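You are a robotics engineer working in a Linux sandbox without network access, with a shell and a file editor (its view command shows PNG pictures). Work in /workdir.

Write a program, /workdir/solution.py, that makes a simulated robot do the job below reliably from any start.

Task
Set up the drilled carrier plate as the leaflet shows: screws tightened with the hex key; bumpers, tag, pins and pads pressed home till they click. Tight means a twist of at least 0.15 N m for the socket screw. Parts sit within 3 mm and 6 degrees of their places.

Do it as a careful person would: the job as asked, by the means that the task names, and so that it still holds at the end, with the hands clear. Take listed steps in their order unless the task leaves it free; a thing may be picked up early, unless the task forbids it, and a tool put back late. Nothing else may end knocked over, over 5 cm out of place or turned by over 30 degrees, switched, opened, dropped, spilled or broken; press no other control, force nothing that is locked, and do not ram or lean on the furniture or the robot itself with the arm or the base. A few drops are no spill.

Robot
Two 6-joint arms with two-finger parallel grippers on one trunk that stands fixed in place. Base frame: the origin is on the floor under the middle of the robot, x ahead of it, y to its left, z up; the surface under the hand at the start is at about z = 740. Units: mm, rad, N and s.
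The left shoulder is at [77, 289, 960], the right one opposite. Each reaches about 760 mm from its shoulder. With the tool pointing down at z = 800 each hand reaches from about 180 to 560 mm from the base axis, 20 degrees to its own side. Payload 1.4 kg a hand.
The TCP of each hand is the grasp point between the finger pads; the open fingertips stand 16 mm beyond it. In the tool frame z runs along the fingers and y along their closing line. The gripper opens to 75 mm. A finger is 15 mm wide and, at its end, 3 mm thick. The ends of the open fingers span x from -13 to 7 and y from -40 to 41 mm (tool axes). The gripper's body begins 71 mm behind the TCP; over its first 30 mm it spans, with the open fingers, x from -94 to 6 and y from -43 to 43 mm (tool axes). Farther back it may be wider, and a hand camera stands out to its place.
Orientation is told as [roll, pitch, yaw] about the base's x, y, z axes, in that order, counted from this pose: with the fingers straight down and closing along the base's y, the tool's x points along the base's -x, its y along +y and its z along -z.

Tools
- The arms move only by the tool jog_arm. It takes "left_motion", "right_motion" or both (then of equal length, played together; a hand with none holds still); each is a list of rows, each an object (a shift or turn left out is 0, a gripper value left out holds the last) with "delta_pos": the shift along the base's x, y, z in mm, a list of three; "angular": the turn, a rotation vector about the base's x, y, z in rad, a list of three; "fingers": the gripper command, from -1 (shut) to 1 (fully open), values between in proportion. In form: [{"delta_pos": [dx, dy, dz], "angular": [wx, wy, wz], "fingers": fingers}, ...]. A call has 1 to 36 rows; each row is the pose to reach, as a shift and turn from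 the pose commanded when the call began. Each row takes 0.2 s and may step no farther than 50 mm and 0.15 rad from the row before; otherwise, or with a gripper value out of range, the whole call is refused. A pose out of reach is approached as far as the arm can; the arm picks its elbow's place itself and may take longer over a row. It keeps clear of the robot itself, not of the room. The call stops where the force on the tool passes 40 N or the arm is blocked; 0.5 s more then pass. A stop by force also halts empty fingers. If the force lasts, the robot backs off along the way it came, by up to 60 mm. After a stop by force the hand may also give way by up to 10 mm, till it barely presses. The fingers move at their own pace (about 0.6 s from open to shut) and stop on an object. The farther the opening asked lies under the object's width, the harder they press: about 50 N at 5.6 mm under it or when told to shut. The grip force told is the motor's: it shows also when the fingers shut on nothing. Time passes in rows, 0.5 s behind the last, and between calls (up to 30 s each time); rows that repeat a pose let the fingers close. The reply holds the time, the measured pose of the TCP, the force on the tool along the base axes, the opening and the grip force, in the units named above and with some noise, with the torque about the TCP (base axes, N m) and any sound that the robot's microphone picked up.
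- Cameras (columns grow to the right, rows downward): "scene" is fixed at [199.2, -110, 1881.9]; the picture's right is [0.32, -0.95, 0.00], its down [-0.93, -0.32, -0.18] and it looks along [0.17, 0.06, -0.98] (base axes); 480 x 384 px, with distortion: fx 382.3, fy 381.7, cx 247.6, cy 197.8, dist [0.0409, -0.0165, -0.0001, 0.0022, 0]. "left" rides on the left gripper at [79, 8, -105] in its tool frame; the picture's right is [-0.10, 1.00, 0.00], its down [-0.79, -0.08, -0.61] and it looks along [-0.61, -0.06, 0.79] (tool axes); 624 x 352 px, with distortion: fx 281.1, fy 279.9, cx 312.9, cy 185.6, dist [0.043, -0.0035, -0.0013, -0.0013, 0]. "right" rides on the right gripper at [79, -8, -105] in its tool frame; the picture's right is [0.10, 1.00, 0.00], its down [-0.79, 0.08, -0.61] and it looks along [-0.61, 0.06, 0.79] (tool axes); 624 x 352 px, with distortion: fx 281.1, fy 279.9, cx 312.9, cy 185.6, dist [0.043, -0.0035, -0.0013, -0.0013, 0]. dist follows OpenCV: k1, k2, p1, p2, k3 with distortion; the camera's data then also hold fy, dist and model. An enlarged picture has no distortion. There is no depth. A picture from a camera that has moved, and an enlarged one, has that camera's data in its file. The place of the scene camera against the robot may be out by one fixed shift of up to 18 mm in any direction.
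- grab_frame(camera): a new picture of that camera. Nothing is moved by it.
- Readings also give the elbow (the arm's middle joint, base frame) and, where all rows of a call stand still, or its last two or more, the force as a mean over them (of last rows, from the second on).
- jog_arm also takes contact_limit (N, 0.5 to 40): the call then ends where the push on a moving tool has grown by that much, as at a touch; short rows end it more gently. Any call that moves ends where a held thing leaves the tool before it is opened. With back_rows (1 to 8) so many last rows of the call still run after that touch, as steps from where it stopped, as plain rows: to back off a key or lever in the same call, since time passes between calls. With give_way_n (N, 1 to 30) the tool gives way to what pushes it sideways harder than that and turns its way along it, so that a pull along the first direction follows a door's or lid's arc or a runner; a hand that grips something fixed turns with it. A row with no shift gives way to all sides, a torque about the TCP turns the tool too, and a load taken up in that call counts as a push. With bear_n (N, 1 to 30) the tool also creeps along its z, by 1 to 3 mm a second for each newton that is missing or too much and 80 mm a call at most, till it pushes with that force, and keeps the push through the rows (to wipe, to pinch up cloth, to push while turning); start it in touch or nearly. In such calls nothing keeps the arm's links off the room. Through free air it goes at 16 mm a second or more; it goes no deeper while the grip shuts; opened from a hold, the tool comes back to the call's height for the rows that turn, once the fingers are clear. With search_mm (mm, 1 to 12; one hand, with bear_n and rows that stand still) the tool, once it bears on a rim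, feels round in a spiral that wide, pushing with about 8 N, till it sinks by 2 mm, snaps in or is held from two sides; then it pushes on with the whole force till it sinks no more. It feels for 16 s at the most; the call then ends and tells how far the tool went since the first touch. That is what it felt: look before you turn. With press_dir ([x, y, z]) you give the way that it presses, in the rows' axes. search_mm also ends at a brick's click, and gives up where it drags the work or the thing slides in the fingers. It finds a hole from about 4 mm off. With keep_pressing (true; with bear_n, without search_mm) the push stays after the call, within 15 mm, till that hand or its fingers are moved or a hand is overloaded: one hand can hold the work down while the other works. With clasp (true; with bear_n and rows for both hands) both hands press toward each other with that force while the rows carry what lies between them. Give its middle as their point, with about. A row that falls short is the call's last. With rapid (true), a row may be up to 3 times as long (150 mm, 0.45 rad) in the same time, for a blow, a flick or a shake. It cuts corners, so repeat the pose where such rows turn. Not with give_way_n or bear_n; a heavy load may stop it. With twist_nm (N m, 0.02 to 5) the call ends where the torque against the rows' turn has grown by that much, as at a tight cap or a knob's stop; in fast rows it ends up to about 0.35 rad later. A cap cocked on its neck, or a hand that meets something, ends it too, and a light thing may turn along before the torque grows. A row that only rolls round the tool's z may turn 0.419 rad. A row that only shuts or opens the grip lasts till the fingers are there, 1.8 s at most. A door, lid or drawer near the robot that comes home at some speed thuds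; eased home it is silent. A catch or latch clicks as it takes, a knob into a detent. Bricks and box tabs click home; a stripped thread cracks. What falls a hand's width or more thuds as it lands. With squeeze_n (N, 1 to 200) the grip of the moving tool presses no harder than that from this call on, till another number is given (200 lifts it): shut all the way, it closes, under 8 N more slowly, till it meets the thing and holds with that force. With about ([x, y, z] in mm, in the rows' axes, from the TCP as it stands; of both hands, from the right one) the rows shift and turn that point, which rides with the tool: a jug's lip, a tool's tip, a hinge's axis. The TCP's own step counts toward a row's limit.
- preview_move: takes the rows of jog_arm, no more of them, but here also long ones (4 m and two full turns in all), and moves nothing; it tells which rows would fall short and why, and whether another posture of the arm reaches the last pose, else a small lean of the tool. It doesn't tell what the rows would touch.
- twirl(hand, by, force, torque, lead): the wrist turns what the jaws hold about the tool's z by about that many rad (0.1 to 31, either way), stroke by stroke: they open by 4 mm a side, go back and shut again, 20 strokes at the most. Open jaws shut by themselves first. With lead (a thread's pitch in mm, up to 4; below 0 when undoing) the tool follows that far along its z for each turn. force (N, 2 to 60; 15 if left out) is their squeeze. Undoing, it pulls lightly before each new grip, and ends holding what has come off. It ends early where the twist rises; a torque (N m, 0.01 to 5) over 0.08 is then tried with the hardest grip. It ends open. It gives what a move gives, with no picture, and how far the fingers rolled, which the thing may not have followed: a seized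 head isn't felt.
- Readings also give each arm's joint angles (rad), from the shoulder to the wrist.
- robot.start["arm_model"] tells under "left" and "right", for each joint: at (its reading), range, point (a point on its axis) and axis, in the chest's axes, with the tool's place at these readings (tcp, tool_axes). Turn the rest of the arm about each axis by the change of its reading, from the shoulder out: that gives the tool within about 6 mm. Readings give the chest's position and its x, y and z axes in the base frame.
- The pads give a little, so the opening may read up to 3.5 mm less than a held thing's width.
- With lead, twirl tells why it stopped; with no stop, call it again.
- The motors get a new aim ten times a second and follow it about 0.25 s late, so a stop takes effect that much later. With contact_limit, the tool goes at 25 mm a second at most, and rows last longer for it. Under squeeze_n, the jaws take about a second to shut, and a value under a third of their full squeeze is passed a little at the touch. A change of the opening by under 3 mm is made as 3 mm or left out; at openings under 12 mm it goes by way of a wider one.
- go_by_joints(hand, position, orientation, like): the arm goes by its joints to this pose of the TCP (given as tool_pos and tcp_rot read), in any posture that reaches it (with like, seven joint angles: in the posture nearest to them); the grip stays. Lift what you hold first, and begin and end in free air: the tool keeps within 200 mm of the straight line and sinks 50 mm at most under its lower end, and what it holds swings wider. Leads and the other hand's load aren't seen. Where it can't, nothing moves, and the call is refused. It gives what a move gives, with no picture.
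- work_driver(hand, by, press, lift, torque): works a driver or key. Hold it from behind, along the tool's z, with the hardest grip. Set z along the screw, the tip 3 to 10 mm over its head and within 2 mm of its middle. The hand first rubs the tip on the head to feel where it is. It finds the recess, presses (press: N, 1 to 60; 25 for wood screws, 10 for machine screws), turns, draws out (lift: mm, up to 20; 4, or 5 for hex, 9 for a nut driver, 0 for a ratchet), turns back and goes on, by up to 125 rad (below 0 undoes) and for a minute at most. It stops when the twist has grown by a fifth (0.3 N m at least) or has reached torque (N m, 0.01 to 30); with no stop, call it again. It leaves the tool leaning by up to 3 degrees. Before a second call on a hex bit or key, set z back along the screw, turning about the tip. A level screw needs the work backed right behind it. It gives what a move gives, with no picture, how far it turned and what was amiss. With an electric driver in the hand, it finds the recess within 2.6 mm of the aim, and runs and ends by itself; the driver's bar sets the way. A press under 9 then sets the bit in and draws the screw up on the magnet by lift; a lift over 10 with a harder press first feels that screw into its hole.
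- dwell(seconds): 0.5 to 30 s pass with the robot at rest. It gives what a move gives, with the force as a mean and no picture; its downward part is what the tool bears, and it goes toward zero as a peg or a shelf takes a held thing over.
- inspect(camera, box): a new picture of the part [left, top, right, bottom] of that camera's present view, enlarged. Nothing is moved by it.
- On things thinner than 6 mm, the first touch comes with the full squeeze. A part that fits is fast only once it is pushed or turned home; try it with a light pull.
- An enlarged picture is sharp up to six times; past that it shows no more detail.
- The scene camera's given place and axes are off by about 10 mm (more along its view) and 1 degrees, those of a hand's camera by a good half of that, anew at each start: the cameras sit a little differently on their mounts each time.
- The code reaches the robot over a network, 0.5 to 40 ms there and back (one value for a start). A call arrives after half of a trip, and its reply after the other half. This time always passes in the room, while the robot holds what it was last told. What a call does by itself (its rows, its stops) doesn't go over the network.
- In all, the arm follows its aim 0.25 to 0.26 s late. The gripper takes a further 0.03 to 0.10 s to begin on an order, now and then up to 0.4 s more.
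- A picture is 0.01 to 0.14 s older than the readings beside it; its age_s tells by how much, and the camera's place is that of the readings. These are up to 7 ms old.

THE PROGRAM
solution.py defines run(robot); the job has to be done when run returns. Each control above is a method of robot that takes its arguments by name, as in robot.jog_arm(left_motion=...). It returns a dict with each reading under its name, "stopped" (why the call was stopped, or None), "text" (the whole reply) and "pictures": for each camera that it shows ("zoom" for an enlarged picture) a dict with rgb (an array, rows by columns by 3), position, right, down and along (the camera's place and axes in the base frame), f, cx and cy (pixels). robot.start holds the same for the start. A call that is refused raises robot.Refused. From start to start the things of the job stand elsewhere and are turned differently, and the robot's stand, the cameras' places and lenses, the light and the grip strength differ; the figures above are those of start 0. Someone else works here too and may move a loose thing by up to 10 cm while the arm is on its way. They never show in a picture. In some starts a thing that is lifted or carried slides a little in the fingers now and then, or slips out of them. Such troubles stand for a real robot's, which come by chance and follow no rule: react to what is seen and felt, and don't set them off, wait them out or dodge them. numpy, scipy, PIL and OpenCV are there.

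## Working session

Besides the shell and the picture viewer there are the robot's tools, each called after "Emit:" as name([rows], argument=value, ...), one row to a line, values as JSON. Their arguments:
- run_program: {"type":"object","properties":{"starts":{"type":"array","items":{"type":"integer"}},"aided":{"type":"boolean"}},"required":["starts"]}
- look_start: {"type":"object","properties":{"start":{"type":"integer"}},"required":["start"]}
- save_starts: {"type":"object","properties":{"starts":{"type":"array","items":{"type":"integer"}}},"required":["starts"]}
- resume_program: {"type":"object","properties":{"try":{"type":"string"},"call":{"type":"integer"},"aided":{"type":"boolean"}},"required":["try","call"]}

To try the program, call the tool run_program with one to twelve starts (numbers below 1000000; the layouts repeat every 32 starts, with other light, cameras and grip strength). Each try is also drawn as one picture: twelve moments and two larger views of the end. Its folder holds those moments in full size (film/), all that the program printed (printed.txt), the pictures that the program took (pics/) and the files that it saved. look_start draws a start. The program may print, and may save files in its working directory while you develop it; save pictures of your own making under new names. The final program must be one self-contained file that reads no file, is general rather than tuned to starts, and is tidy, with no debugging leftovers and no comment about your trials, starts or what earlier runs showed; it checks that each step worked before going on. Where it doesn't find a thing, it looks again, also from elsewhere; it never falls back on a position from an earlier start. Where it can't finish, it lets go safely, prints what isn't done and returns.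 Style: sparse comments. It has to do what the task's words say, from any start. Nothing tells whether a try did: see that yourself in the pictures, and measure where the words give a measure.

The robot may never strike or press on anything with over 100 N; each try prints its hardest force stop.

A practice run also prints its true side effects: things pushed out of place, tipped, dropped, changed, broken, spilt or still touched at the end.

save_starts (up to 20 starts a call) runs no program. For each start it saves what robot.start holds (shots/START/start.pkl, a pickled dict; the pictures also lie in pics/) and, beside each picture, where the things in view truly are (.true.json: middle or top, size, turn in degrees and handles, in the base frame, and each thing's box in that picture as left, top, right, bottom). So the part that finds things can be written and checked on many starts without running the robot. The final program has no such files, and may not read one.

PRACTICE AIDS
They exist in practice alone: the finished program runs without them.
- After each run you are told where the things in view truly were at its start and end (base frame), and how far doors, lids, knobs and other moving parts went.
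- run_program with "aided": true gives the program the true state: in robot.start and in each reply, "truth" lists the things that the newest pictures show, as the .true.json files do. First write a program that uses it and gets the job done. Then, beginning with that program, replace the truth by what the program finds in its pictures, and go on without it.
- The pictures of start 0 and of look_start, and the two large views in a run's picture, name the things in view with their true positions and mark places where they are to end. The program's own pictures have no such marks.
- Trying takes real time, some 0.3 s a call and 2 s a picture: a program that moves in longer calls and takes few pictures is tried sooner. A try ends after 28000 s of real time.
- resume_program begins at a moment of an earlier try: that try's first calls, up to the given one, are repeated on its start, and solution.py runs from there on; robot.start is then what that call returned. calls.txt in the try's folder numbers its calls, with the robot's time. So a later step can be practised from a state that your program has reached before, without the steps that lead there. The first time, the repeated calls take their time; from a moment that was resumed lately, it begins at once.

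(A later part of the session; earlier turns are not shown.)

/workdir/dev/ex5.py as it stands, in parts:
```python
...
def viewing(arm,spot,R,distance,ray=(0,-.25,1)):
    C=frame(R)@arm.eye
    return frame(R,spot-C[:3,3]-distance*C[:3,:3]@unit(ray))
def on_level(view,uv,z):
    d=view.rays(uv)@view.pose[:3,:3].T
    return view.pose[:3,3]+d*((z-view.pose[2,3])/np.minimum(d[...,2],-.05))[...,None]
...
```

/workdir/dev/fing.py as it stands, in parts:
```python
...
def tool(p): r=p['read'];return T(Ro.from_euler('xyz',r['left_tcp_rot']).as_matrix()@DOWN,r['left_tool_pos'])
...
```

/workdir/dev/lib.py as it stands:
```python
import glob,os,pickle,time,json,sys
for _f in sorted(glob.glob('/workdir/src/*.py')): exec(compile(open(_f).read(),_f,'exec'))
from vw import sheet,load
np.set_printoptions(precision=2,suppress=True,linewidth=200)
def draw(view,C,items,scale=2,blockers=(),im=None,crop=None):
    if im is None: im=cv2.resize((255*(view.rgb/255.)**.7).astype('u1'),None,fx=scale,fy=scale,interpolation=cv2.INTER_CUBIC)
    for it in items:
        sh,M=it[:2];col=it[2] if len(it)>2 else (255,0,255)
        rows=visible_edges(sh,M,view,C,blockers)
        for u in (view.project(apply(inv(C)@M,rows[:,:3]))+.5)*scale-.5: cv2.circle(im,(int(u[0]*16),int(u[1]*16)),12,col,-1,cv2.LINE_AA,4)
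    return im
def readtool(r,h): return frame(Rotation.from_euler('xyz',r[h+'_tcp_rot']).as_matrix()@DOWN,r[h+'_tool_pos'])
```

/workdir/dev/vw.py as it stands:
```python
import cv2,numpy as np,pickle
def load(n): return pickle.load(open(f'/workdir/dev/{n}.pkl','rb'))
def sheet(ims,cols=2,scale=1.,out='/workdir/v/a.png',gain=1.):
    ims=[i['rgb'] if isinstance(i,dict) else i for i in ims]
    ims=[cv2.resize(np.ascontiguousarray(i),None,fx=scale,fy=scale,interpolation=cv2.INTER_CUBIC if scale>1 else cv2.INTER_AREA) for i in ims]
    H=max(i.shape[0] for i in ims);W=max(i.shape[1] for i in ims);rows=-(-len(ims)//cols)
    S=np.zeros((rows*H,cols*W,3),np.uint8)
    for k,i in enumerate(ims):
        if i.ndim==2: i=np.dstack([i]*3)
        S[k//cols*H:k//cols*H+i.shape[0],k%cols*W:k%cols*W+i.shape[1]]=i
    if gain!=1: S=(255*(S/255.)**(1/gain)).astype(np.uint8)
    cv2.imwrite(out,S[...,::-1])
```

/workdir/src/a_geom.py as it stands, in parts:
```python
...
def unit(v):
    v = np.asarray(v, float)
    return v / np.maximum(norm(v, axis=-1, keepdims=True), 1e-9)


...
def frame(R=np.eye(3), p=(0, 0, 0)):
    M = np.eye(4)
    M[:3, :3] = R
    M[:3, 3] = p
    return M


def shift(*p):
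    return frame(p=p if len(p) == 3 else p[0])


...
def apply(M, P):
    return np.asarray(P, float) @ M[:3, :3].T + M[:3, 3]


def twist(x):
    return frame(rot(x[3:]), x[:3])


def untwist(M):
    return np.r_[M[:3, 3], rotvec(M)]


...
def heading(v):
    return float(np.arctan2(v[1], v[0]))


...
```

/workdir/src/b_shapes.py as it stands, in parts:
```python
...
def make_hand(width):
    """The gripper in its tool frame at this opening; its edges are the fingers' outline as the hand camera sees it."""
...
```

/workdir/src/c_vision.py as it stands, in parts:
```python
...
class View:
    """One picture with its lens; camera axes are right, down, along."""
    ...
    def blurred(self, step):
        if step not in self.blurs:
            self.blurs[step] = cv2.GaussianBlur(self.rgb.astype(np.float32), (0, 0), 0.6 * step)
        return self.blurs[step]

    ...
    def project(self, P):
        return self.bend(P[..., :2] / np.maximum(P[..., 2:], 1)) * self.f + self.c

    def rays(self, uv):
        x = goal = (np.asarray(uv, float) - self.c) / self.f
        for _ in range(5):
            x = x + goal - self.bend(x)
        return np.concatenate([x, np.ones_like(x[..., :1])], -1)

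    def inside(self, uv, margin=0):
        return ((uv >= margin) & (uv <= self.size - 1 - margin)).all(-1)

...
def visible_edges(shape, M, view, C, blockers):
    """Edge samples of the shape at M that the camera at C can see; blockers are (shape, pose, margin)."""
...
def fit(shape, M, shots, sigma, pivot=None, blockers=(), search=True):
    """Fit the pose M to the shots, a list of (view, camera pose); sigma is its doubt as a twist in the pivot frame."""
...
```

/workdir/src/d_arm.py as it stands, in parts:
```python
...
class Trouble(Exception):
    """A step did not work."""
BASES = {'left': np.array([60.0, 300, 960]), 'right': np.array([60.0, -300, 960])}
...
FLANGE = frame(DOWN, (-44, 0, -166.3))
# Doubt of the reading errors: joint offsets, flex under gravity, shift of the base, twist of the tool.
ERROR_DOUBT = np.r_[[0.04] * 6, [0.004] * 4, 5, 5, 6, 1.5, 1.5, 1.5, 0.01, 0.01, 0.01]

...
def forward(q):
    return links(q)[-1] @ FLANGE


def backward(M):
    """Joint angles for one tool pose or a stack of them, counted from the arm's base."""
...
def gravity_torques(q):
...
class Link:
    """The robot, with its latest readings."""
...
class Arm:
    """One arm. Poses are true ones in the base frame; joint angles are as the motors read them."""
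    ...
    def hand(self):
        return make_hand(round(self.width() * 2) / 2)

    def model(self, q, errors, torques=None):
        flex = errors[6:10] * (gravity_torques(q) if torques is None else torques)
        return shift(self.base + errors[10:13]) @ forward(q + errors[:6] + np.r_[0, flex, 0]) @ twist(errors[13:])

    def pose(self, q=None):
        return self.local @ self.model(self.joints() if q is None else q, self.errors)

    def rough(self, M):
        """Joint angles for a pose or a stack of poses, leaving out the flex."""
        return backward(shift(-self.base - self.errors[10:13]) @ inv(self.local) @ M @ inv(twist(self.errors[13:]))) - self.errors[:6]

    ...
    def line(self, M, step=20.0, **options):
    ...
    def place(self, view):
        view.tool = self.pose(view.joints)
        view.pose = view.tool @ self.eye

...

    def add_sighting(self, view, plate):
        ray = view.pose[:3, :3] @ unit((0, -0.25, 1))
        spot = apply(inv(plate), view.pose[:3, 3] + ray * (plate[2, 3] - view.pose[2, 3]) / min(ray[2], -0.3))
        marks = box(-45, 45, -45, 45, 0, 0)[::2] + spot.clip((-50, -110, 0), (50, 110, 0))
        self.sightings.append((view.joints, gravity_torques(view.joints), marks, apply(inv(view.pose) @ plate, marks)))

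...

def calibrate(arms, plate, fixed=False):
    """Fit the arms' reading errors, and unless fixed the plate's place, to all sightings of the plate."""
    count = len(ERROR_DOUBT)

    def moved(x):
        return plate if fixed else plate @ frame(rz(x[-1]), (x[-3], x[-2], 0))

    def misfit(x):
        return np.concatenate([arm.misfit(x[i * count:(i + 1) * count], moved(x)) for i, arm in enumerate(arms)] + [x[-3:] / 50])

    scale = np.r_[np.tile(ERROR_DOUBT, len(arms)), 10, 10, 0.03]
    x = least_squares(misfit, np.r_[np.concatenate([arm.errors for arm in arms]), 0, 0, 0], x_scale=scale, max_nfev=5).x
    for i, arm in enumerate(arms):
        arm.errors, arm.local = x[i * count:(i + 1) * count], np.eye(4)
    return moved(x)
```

View /workdir/runs/010_start1/film.png

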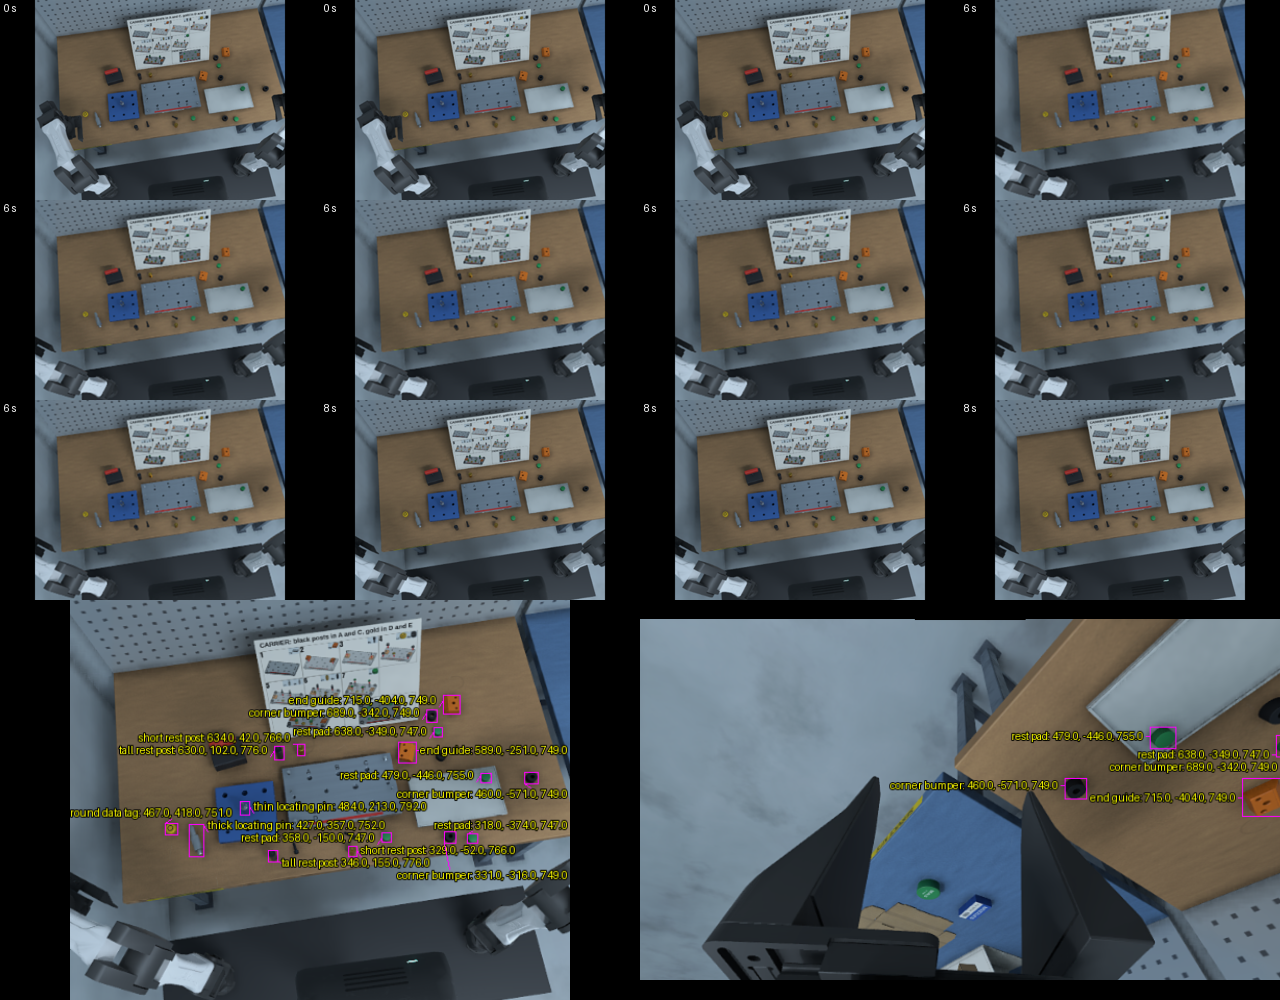

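```bash
cd /workdir; python3 - <<'E'
import re
s=open('src/d_arm.py').read()
a=s.index("    def add_sighting(self");b=s.index("def calibrate(")
s=s[:a]+'''    def viewing(self, spot, R, distance, ray=(0, -0.25, 1)):
        """The tool pose of orientation R from which the camera sees the spot along this ray."""
        camera = frame(R) @ self.eye
        return frame(R, spot - camera[:3, 3] - distance * camera[:3, :3] @ unit(ray))

    def add_sighting(self, view, found, pivot):
        doubt = 3 * found.cov + np.diag(np.square([0.4, 0.4, 0.4, 0.003, 0.003, 0.003]))
        self.sightings.append((view.joints, gravity_torques(view.joints), inv(view.pose) @ found.pose @ pivot, inv(pivot),
                               np.linalg.inv(np.linalg.cholesky(doubt))))

    def misfit(self, errors, plate):
        misses = []
        for q, torques, seen, pivot, weight in self.sightings:
            D = pivot @ inv(plate) @ self.model(q, errors, torques) @ self.eye @ seen
            miss = weight @ np.r_[D[:3, 3], (D - D.T)[(2, 0, 1), (1, 2, 0)] / 2]
            misses.append(miss / (1 + miss @ miss / 30) ** 0.25 if len(self.sightings) > 3 else miss)
        return np.concatenate(misses + [errors / ERROR_DOUBT])


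'''+s[b:]
open('src/d_arm.py','w').write(s)
s=open('src/c_vision.py').read()
s=s.replace('''    def inside(self''','''    def on_level(self, uv, z):
        d = self.rays(uv) @ self.pose[:3, :3].T
        return self.pose[:3, 3] + d * ((z - self.pose[2, 3]) / np.minimum(d[..., 2], -0.05))[..., None]

    def inside(self''')
open('src/c_vision.py','w').write(s)
E
cat > src/e_plate.py <<'E'

# ---------------------------------------------------------------- finding the plate

TABLE = 740.0
PLATE_TOP = TABLE + PLATE_HEIGHT


def level(M, z):
    return frame(rz(heading(M[:3, 0])), (M[0, 3], M[1, 3], z))


def plate_pivot(view, plate):
    """The middle of the part of the plate that the view shows."""
    rows = visible_edges(PLATE, plate, view, view.pose, [(view.hand, view.tool, 2)])
    return shift(rows[:, :3].mean(0)) if len(rows) > 120 else None


def fit_plate(view, plate, doubts, blockers=()):
    found = None
    for mm, rad in doubts:
        pivot = plate_pivot(view, plate)
        if pivot is None:
            return None
        found = fit(PLATE, plate, [(view, view.pose)], [mm] * 3 + [rad] * 3, plate @ pivot, [(view.hand, view.tool, 2), *blockers])
        found.view, found.pivot, plate = view, pivot, found.pose
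    return found if found.score > 0.5 and found.count > 120 else None


def find_plate(views):
    """Look for the red stripe, and fit the plate beside it."""
    guesses = []
    for view in views:
        r, g, b = view.blurred(1).transpose(2, 0, 1) + 3
        _, labels, stats, _ = cv2.connectedComponentsWithStats(np.uint8((g < 0.55 * r) & (b < 0.55 * r) & (b > 0.65 * g) & (r > 25)))
        for i in np.flatnonzero(stats[:, 4] > 60)[1:]:
            P = view.on_level(np.argwhere(labels == i)[:, ::-1], PLATE_TOP)
            middle, size, turn = cv2.minAreaRect(np.float32(P[:, :2]))
            if 120 < max(size) < 270 and min(size) < 22:
                doubt = abs(max(size) - 200) + norm(view.pose[:2, 3] - middle) / 10
                guesses.append((doubt, view, middle, np.radians(turn + 90 * (size[0] > size[1]))))
    fits = [fit_plate(view, frame(rz(yaw + flip), (*middle, PLATE_TOP)) @ shift(82, 0, 0), ((12, 0.045), (4, 0.02)))
            for _, view, middle, yaw in sorted(guesses, key=lambda guess: guess[0])[:4] for flip in (0, np.pi)]
    return max(filter(None, fits), key=lambda found: found.score * min(found.count, 500), default=None)


def learn_arms(arms, views):
    """Calibrate the arms on all views that show the plate, and return the plate's pose."""
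    plate = None
    for arm in arms:
        own = [view for view in views if view.arm is arm]
        first = find_plate(own)
        if first is None:
            raise Trouble(f'the {arm.name} camera does not find the plate')
        arm.add_sighting(first.view, first, first.pivot)
        plate = calibrate(arms, level(first.pose, PLATE_TOP) if plate is None else plate)
        for view in sorted(own, key=lambda view: norm(view.joints - first.view.joints))[1:]:
            arm.place(view)
            found = fit_plate(view, plate, ((7, 0.025), (2, 0.01)))
            if found:
                arm.add_sighting(view, found, found.pivot)
                plate = calibrate([arm], plate, fixed=arm is not arms[0])
    plate = calibrate(arms, plate)
    for view in views:
        view.arm.place(view)
    return plate
E
cat >> dev/lib.py <<'E'
class FakeRobot:
    class Refused(Exception): pass
    def __init__(s,n): s.start=pickle.load(open(f'/workdir/shots/{n%32}/start.pkl','rb'))
def load_survey(n,drop=(0,9,10,19)):
    d=pickle.load(open(f'/workdir/dev/sv/{n}.pkl','rb'));link=Link(FakeRobot(n));arms=[Arm(link,h) for h in BASES];views=[]
    for a in arms: a.eye,a.mount=d['eye'][a.name]
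    for i,v in enumerate(d['views']):
        if i in drop: continue
        w=View.__new__(View);w.__dict__.update(v);w.arm=arms[v['name']=='right'];w.hand=make_hand(75.);w.arm.place(w);views.append(w)
    if 'errors' in d:
        for a,e in zip(arms,d['errors']): a.errors=e
        for w in views: w.arm.place(w)
    return arms,views,d
def truth(n):
    T=[]
    for c in ('scene','left','right'):
        for t in json.load(open(f'/workdir/shots/{n%32}/pics/000_{c}.true.json'))['things']:
            if not any(u['name']==t['name'] and u['centre']==t['centre'] for u in T): T.append(t)
    return T
LAYOUTS=[n for n in range(32) if os.path.exists(f'/workdir/dev/sv/{n}.pkl')]
E
cat > dev/t20.py <<'E'
from lib import *
for n in [int(a) for a in sys.argv[1:]] or LAYOUTS:
    arms,views,d=load_survey(n);t0=time.time()
    for a in arms: a.errors=a.errors*0
    for v in views: v.arm.place(v)
    plate=learn_arms(arms,views)
    R=[]
    for a in arms:
        D=np.array([untwist(p@inv(plate)@a.model(q,a.errors,tq)@a.eye@seen) for q,tq,seen,p,w in a.sightings])
        R.append(f"n={len(D)} med {np.median(norm(D[:,:3],axis=1)):.2f} max {norm(D[:,:3],axis=1).max():.1f} rot {np.degrees(np.median(norm(D[:,3:],axis=1))):.2f}")
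    print(n,plate[:2,3].round(0),round(np.degrees(heading(plate[:3,0])),1),*R,f'{time.time()-t0:.1f}s',flush=True)
    d['errors']=[a.errors for a in arms];d['plate']=plate;pickle.dump(d,open(f'sv/{n}.pkl','wb'))
E
cd dev; export OMP_NUM_THREADS=1 OPENBLAS_NUM_THREADS=1; python3 t20.py 0 2 4 5 6 7 26
```

```text
0 [456.  39.] -1.5 n=15 med 0.98 max 3.7 rot 0.59 n=13 med 0.94 max 1.8 rot 0.62 6.9s
2 [500.  45.] -0.8 n=15 med 1.48 max 2.7 rot 0.70 n=12 med 1.43 max 6.1 rot 0.98 8.5s
4 [457.   5.] 1.2 n=13 med 1.05 max 2.9 rot 0.46 n=14 med 1.07 max 2.9 rot 0.31 6.2s
5 [542. 101.] 0.5 n=15 med 1.32 max 3.9 rot 0.54 n=13 med 2.06 max 3.9 rot 0.39 6.2s
6 [397.  94.] -0.6 n=14 med 0.98 max 2.6 rot 0.50 n=13 med 1.30 max 2.6 rot 0.83 5.7s
7 [502. 141.] -1.0 n=15 med 1.20 max 2.7 rot 0.49 n=12 med 1.37 max 3.8 rot 0.92 6.1s
26 [489.  57.] 0.8 n=15 med 1.15 max 4.4 rot 0.47 n=14 med 1.50 max 4.4 rot 0.80 9.5s
```

```bash
cd /workdir/dev; export OMP_NUM_THREADS=1 OPENBLAS_NUM_THREADS=1; cat > t21.py <<'E'
from lib import *
arms,views,d=load_survey(2);plate=d['plate'];ims=[]
for v in views:
    f=fit_plate(v,plate,((2,.01),(1.5,.01)))
    if f:
        D=untwist(inv(f.pivot)@inv(plate)@f.pose@f.pivot);sd=np.sqrt(np.diag(f.cov))
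        print(v.name,v.tag,f.count,round(f.score,2),D[:3],np.degrees(D[3:]),'sd',sd[:3],np.degrees(sd[3:]),round(norm(v.pose[:3,3]-(plate@f.pivot)[:3,3])))
        if len(ims)<4 and v.tag=='cal': ims.append(draw(v,v.pose,[(PLATE,f.pose)],3)[:600,400:1500])
for a in arms: print(a.errors/ERROR_DOUBT)
sheet(ims,2,.85)
E
python3 t21.py
```

```text
left survey 210 0.73 [-1.08  0.36 -0.39] [-0.84  0.93 -0.73] sd [0.56 0.61 0.83] [0.32 0.23 0.19] 486
left survey 559 0.76 [-0.27 -0.58 -0.33] [ 0.01  0.57 -0.22] sd [0.37 0.52 0.65] [0.15 0.14 0.08] 482
left survey 454 0.7 [-1.22 -0.27  1.67] [-0.55  0.75 -0.44] sd [0.53 0.24 0.73] [0.2  0.21 0.12] 439
left survey 421 0.77 [-0.51  0.16  1.32] [-0.66  0.71 -0.15] sd [0.39 0.15 0.44] [0.17 0.18 0.11] 445
left survey 531 0.74 [ 1.38  1.54 -0.02] [-0.72  0.36  0.18] sd [0.34 0.12 0.41] [0.13 0.15 0.09] 380
left survey 623 0.75 [0.21 1.05 0.4 ] [-0.37  0.34  0.13] sd [0.14 0.15 0.27] [0.13 0.13 0.08] 361
left survey 247 0.7 [ 0.77  0.89 -1.09] [-0.36 -0.08 -0.29] sd [0.47 0.5  0.67] [0.19 0.3  0.13] 410
right survey 452 0.63 [-1.87  0.05 -1.23] [0.28 0.8  0.78] sd [0.42 0.61 0.69] [0.19 0.17 0.13] 515
right survey 234 0.75 [1.01 4.47 1.33] [ 0.22  0.79 -0.06] sd [0.78 0.56 1.09] [0.43 0.52 0.32] 457
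right survey 718 0.69 [ 0.53 -0.87  1.6 ] [ 0.78  0.84 -0.  ] sd [0.27 0.14 0.34] [0.12 0.13 0.08] 392
right survey 751 0.67 [ 0.19 -1.92  0.03] [0.34 0.6  0.1 ] sd [0.19 0.3  0.39] [0.11 0.13 0.06] 403
left cal 345 0.66 [-1.63 -0.55  0.76] [-0.04  0.47 -0.17] sd [0.65 0.26 0.49] [0.15 0.16 0.1 ] 402
left cal 748 0.71 [-0.41  0.11  0.34] [-0.38  0.05  0.04] sd [0.36 0.18 0.25] [0.08 0.08 0.09] 376
left cal 481 0.75 [-1.07 -0.06 -0.16] [-0.78  0.34 -0.21] sd [0.29 0.36 0.46] [0.17 0.15 0.11] 356
left cal 752 0.69 [0.58 0.98 0.09] [-0.63  0.27 -0.06] sd [0.21 0.42 0.37] [0.1  0.12 0.08] 406
left cal 539 0.77 [-0.79 -1.25 -0.02] [-0.96  0.29 -0.26] sd [0.08 0.27 0.24] [0.13 0.14 0.07] 330
left cal 475 0.77 [-0.38 -0.29 -0.08] [-0.75  0.56 -0.3 ] sd [0.14 0.21 0.42] [0.19 0.19 0.09] 311
left cal 697 0.74 [-0.09 -0.08  0.77] [-0.34  0.32 -0.  ] sd [0.23 0.11 0.25] [0.1  0.1  0.07] 348
left cal 552 0.71 [ 0.34 -0.54  0.12] [-0.48  0.35 -0.04] sd [0.36 0.15 0.27] [0.09 0.1  0.1 ] 354
right cal 591 0.65 [-1.27 -0.13  0.77] [ 0.08  0.6  -0.  ] sd [0.33 0.21 0.37] [0.1  0.12 0.08] 346
right cal 631 0.68 [-0.25  0.01  0.68] [ 0.28  0.45 -0.08] sd [0.36 0.11 0.31] [0.1  0.11 0.1 ] 345
right cal 591 0.67 [-0.47  0.59 -0.02] [0.17 0.41 0.21] sd [0.26 0.13 0.27] [0.1  0.12 0.09] 324
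right cal 731 0.71 [ 0.61 -0.95  0.16] [ 0.35  0.55 -0.01] sd [0.17 0.1  0.25] [0.11 0.11 0.07] 328
right cal 534 0.66 [-1.01  0.81  0.3 ] [0.58 0.56 0.09] sd [0.38 0.14 0.29] [0.1  0.11 0.11] 353
right cal 471 0.68 [ 0.09 -1.09  0.54] [0.95 0.82 0.17] sd [0.33 0.32 0.43] [0.14 0.13 0.09] 340
right cal 683 0.68 [-0.03 -0.28 -0.05] [0.94 0.6  0.2 ] sd [0.1  0.33 0.3 ] [0.09 0.13 0.06] 363
right cal 595 0.69 [-1.76  1.45 -0.35] [1.15 0.66 0.24] sd [0.08 0.27 0.28] [0.12 0.14 0.07] 337
[-0.51 -0.4  -0.16 -0.96  0.37  0.79  0.33  0.67  1.26  0.64 -0.15  0.62 -0.8   1.43 -0.35 -2.   -0.26  0.19 -0.1 ]
[-0.2  -0.33 -0.78  0.27 -0.51 -1.9   0.34  1.62  1.23  0.12  0.17 -0.61 -1.05  1.86  0.71 -1.61  0.14 -0.47  0.27]
```

View /workdir/v/a.png

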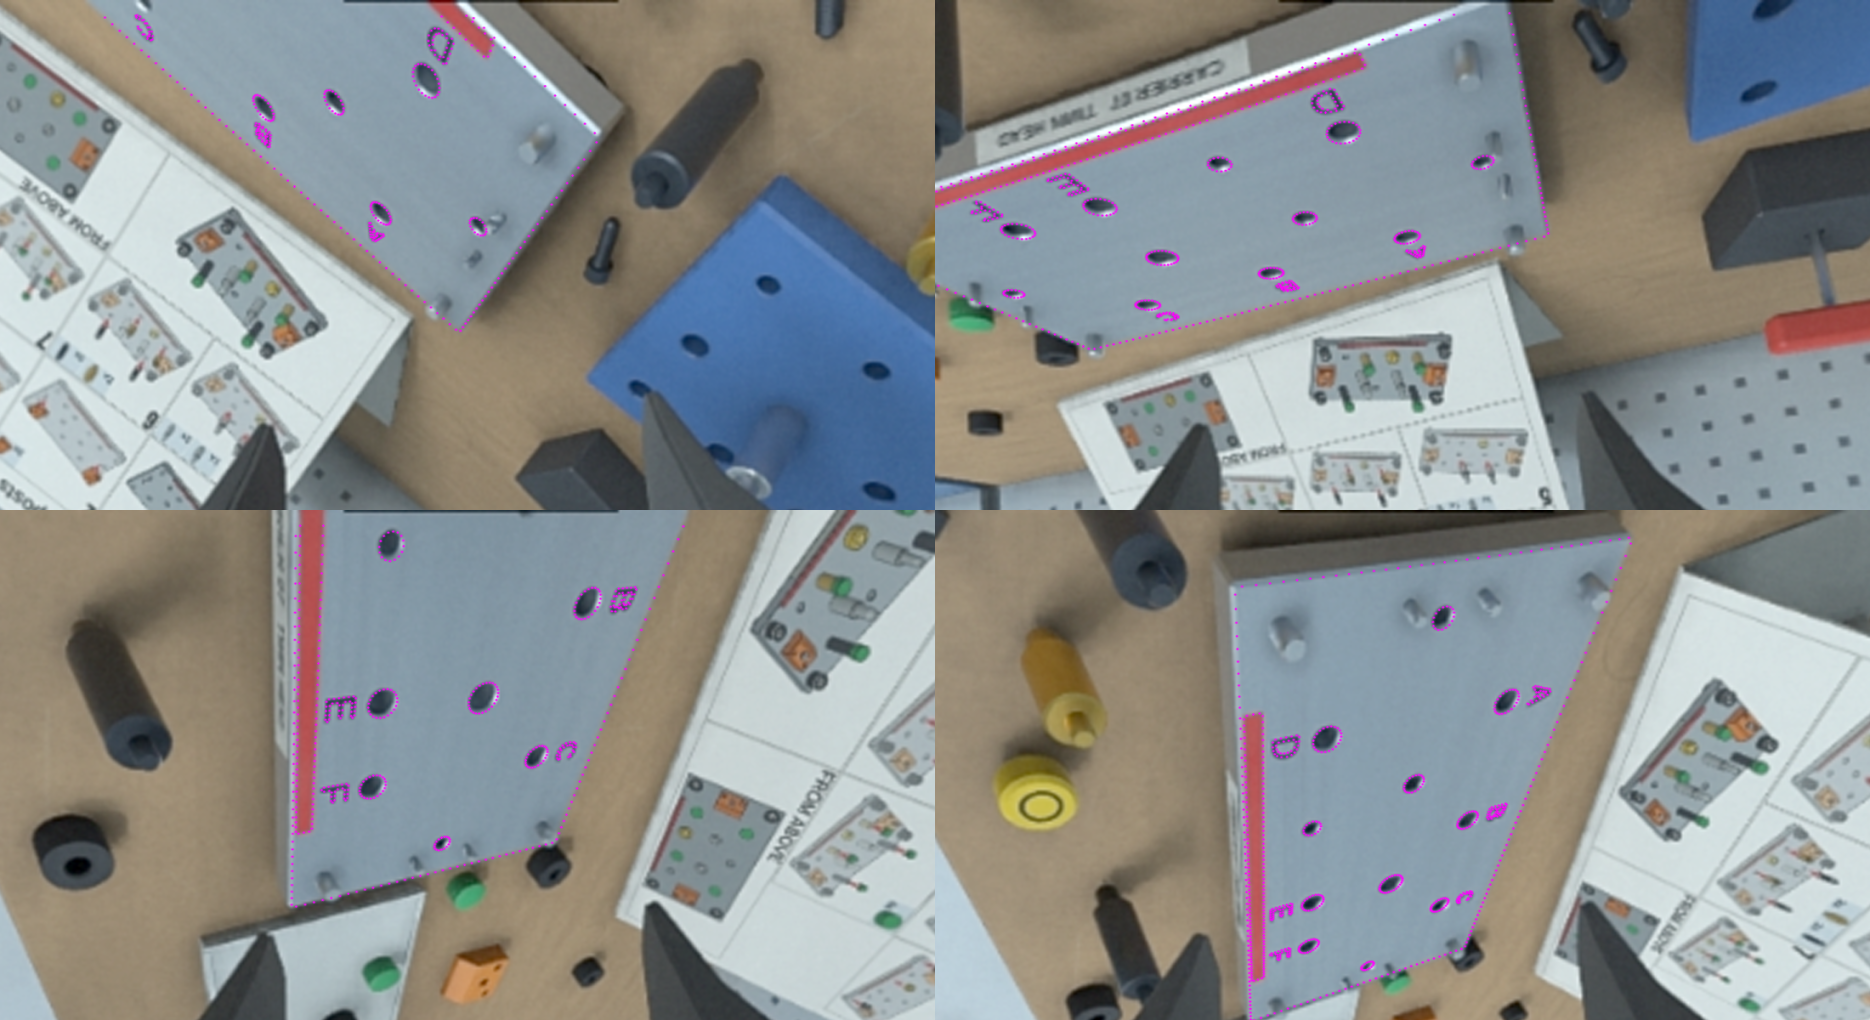

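```bash
cd /workdir; python3 - <<'E'
s=open('src/d_arm.py').read()
s=s.replace("""# Doubt of the reading errors: joint offsets, flex under gravity, shift of the base, twist of the tool.
ERROR_DOUBT = np.r_[[0.04] * 6, [0.004] * 4, 5, 5, 6, 1.5, 1.5, 1.5, 0.01, 0.01, 0.01]""",
"""# Doubt of the reading errors: joint offsets, flex under gravity, twist of the base, twist of the tool.
ERROR_DOUBT = np.r_[[0.04] * 6, [0.004] * 4, 5, 5, 6, 0.012, 0.012, 0.002, 1.5, 1.5, 1.5, 0.01, 0.01, 0.01]""")
s=s.replace("return shift(self.base + errors[10:13]) @ forward(q + errors[:6] + np.r_[0, flex, 0]) @ twist(errors[13:])",
"return shift(self.base) @ twist(errors[10:16]) @ forward(q + errors[:6] + np.r_[0, flex, 0]) @ twist(errors[16:])")
s=s.replace("return backward(shift(-self.base - self.errors[10:13]) @ inv(self.local) @ M @ inv(twist(self.errors[13:]))) - self.errors[:6]",
"root = self.local @ shift(self.base) @ twist(self.errors[10:16])\n        return backward(inv(root) @ M @ inv(twist(self.errors[16:]))) - self.errors[:6]")
open('src/d_arm.py','w').write(s)
E
cd dev; export OMP_NUM_THREADS=1 OPENBLAS_NUM_THREADS=1; sed -i 's/    if .errors. in d:/    if "errors" in d and len(d["errors"][0])==len(ERROR_DOUBT):/' lib.py
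(python3 t20.py 0 2 4 5 6 7 8 9 10 11 12 13 14 15 16 > /tmp/o1 &  python3 t20.py 17 18 19 20 21 22 23 24 25 26 27 29 30 31 > /tmp/o2; wait); cat /tmp/o1 /tmp/o2; python3 - <<'E'
from lib import *
E=np.array([e for n in LAYOUTS for e in pickle.load(open(f'sv/{n}.pkl','rb'))['errors']])/ERROR_DOUBT
print(E.mean(0));print(E.std(0))
E
```

```text
0 [458.  39.] -1.5 n=15 med 1.01 max 3.2 rot 0.21 n=13 med 0.84 max 1.9 rot 0.25 10.5s
2 [504.  45.] -0.9 n=15 med 1.24 max 3.7 rot 0.29 n=12 med 1.18 max 5.9 rot 0.22 9.7s
4 [458.   5.] 1.1 n=13 med 1.28 max 3.0 rot 0.25 n=14 med 1.08 max 2.9 rot 0.25 7.6s
5 [544. 101.] 0.4 n=15 med 1.19 max 3.6 rot 0.23 n=13 med 2.01 max 3.6 rot 0.32 7.6s
6 [399.  95.] -0.4 n=14 med 1.03 max 3.5 rot 0.36 n=13 med 1.20 max 3.0 rot 0.36 7.7s
7 [505. 140.] -1.0 n=15 med 1.17 max 2.3 rot 0.27 n=12 med 1.36 max 2.1 rot 0.22 7.4s
8 [548. 102.] 0.4 n=15 med 1.15 max 3.3 rot 0.22 n=13 med 1.66 max 3.1 rot 0.26 8.2s
9 [404.  50.] -0.1 n=14 med 1.03 max 2.6 rot 0.34 n=13 med 0.99 max 2.5 rot 0.25 9.8s
10 [392.  94.] -0.5 n=14 med 1.00 max 2.1 rot 0.32 n=13 med 1.18 max 2.2 rot 0.22 7.3s
11 [552.  48.] -0.1 n=15 med 0.94 max 5.6 rot 0.20 n=13 med 1.86 max 5.4 rot 0.30 7.6s
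12 [439.   7.] 1.0 n=15 med 0.95 max 3.3 rot 0.33 n=14 med 1.31 max 4.6 rot 0.24 8.5s
13 [490.  61.] 1.8 n=15 med 1.00 max 3.5 rot 0.21 n=14 med 0.87 max 4.1 rot 0.23 8.1s
14 [491.  49.] 0.1 n=15 med 1.18 max 5.7 rot 0.34 n=14 med 1.18 max 4.9 rot 0.26 10.0s
15 [495. 109.] 1.4 n=15 med 0.97 max 2.0 rot 0.25 n=13 med 0.86 max 3.4 rot 0.26 11.9s
16 [507.  99.] -0.2 n=15 med 1.02 max 3.9 rot 0.27 n=12 med 1.38 max 2.8 rot 0.28 9.5s
17 [506.  26.] -3.4 n=15 med 1.32 max 6.0 rot 0.35 n=13 med 1.15 max 3.7 rot 0.25 10.9s
18 [406. 152.] 0.7 n=13 med 0.92 max 1.7 rot 0.37 n=13 med 0.96 max 9.4 rot 0.26 9.4s
19 [436. 103.] 0.4 n=15 med 1.35 max 2.1 rot 0.32 n=13 med 1.24 max 2.6 rot 0.20 10.1s
20 [452. 107.] 1.0 n=15 med 1.06 max 2.4 rot 0.27 n=13 med 1.05 max 2.3 rot 0.24 10.0s
21 [508.  42.] -0.6 n=15 med 1.62 max 3.9 rot 0.31 n=14 med 1.54 max 3.5 rot 0.30 10.7s
22 [502.  54.] 0.3 n=14 med 1.20 max 2.2 rot 0.25 n=14 med 1.18 max 4.8 rot 0.29 8.7s
23 [501.   9.] 1.2 n=15 med 1.40 max 3.9 rot 0.29 n=14 med 1.20 max 5.2 rot 0.32 7.9s
24 [503.  90.] -0.9 n=15 med 1.02 max 2.4 rot 0.25 n=13 med 1.29 max 3.8 rot 0.25 7.9s
25 [438.  58.] 1.3 n=15 med 1.11 max 2.2 rot 0.32 n=13 med 1.15 max 5.1 rot 0.25 10.2s
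26 [491.  58.] 1.0 n=15 med 1.04 max 5.0 rot 0.25 n=14 med 1.51 max 3.9 rot 0.26 8.1s
27 [395. 151.] -0.3 n=13 med 0.79 max 1.6 rot 0.31 n=13 med 1.56 max 7.3 rot 0.27 8.7s
29 [387.  52.] 1.0 n=14 med 1.08 max 3.8 rot 0.31 n=13 med 1.30 max 2.6 rot 0.29 10.6s
30 [449.  45.] -0.6 n=15 med 1.22 max 3.6 rot 0.25 n=13 med 0.66 max 2.2 rot 0.26 11.7s
31 [457.  53.] 0.7 n=15 med 1.16 max 3.4 rot 0.24 n=13 med 1.05 max 3.2 rot 0.27 10.3s
[ 0.03 -0.23 -0.28  0.09 -0.03  0.15  0.25  0.7   1.49  0.83  0.    0.   -1.23 -0.21 -0.88  0.    0.58  0.01 -1.48 -0.07  0.44 -0.04]
[0.49 0.2  0.3  1.   0.61 0.93 0.06 0.27 0.29 0.46 0.2  0.28 0.53 0.72 0.53 0.02 1.05 0.42 0.61 0.19 0.34 0.25]
```

```bash
cd /workdir/dev; export OMP_NUM_THREADS=1 OPENBLAS_NUM_THREADS=1; cat >> lib.py <<'E'
def ortho(views,plate,z,x0,x1,y0,y1,res,grid=50):
    X,Y=np.meshgrid(np.arange(x1,x0,-1/res),np.arange(y1,y0,-1/res),indexing='ij')
    P=apply(plate,np.stack([X,Y,0*X+z-764],-1));out=np.zeros((*X.shape,3),'u1');best=np.zeros(X.shape)
    for v in views:
        Q=apply(inv(v.pose),P);uv=v.project(Q);m=np.zeros(v.size[::-1],'u1')
        for h in v.hand.hulls[:5]: cv2.fillConvexPoly(m,cv2.convexHull(v.project(apply(inv(v.pose)@v.tool,h)).astype('i4')),1)
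        m=cv2.dilate(m,np.ones((9,9),'u1'))
        d=P-v.pose[:3,3];w=(-d[...,2]/norm(d,axis=-1))*(Q[...,2]>20)*v.inside(uv,2)*(1-cv2.remap(m,uv.astype('f4'),None,cv2.INTER_NEAREST))
        k=w>best;best[k]=w[k];out[k]=cv2.remap(v.rgb,uv.astype('f4'),None,cv2.INTER_CUBIC)[k]
    for g in range(-1000,1000,grid):
        L=14 if g%(2*grid)==0 else 6
        cv2.line(out,(0,int((x1-g)*res)),(L,int((x1-g)*res)),(255,255,0));cv2.line(out,(int((y1-g)*res),0),(int((y1-g)*res),L),(255,255,0))
        if L>6:
            cv2.putText(out,str(g),(16,int((x1-g)*res)+4),0,.4,(255,255,0));cv2.putText(out,str(g),(int((y1-g)*res)-12,26),0,.4,(255,255,0))
    return out
E
cat > t22.py <<'E'
from lib import *
ims=[]
for n in (4,12,27,5):
    arms,views,d=load_survey(n,());ims.append(ortho(views,d['plate'],740,-300,500,-750,850,.58))
sheet(ims,2,gain=1.3)
E
python3 t22.py
```

```text
(no output)
```

View /workdir/v/a.png

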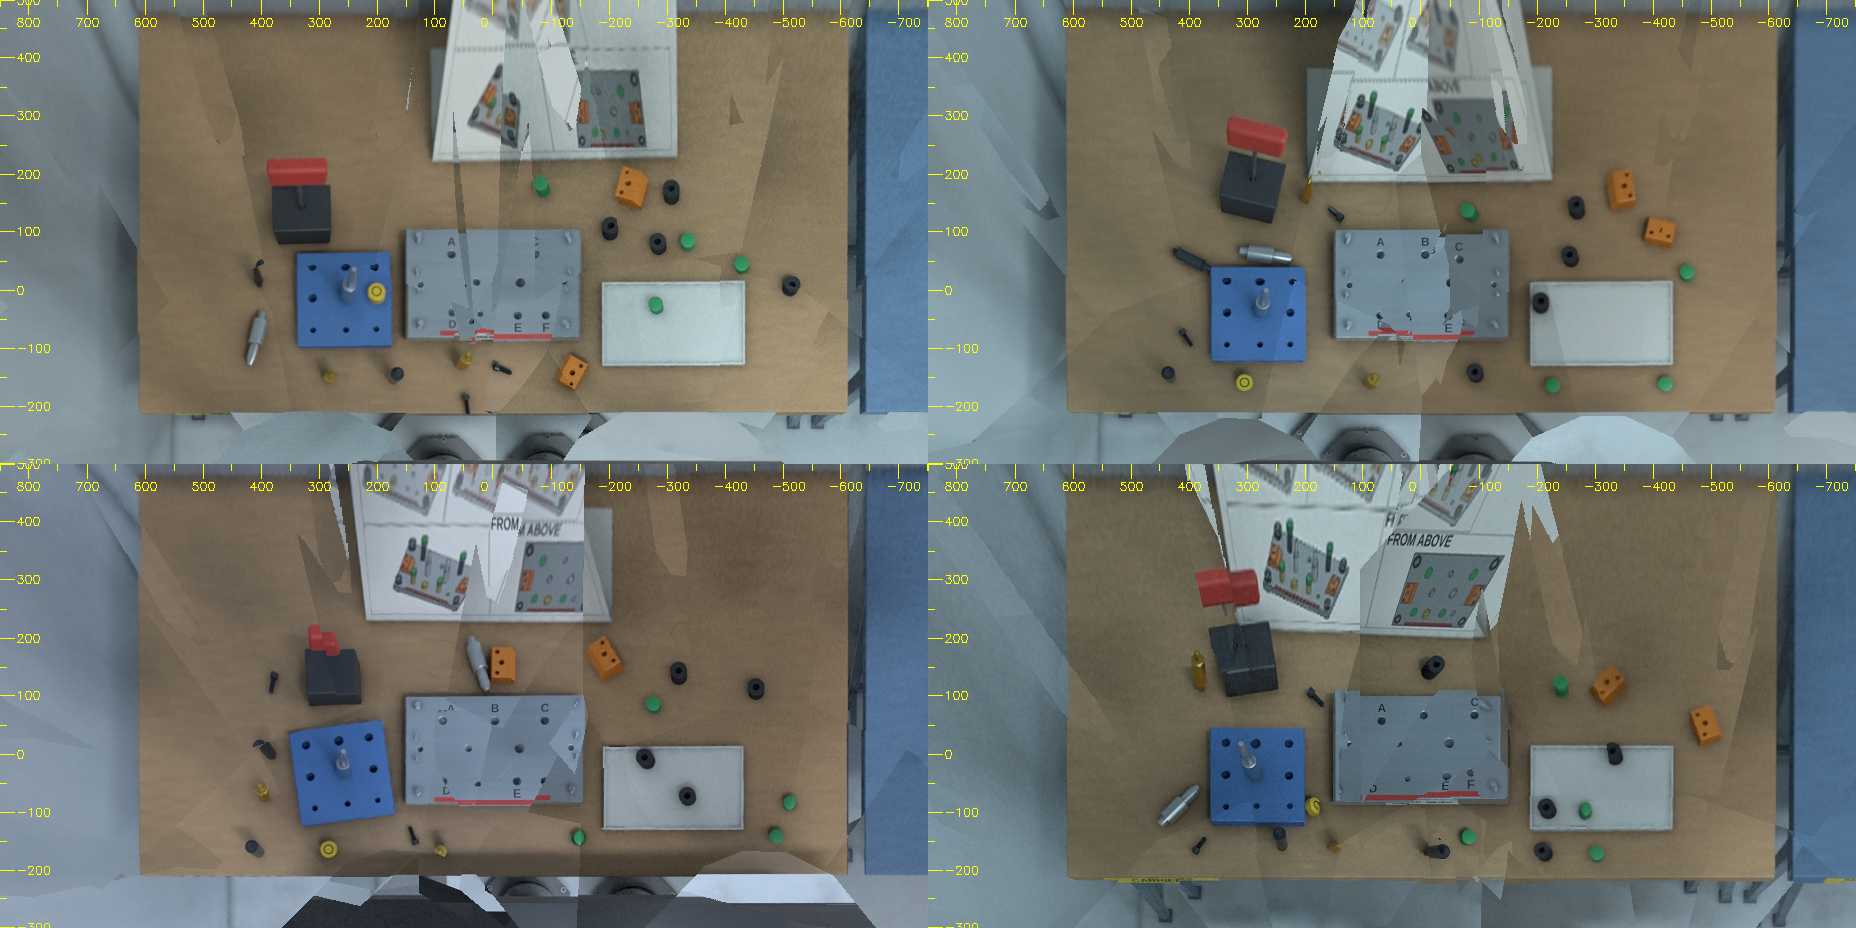

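```bash
cd /workdir/dev
python3 -c "
from vw import *
L=load('ex3_0');print([(i,p['tag']) for i,p in enumerate(L)][30:])
sheet([L[i] for i in (36,37,38,39)],2,1.4,gain=1.6)"
```

```text
[(30, 'corner bumper'), (31, 'corner bumper z'), (32, 'screw'), (33, 'screw z'), (34, 'screw'), (35, 'screw z'), (36, 'key'), (37, 'key z'), (38, 'key'), (39, 'key z')]
```

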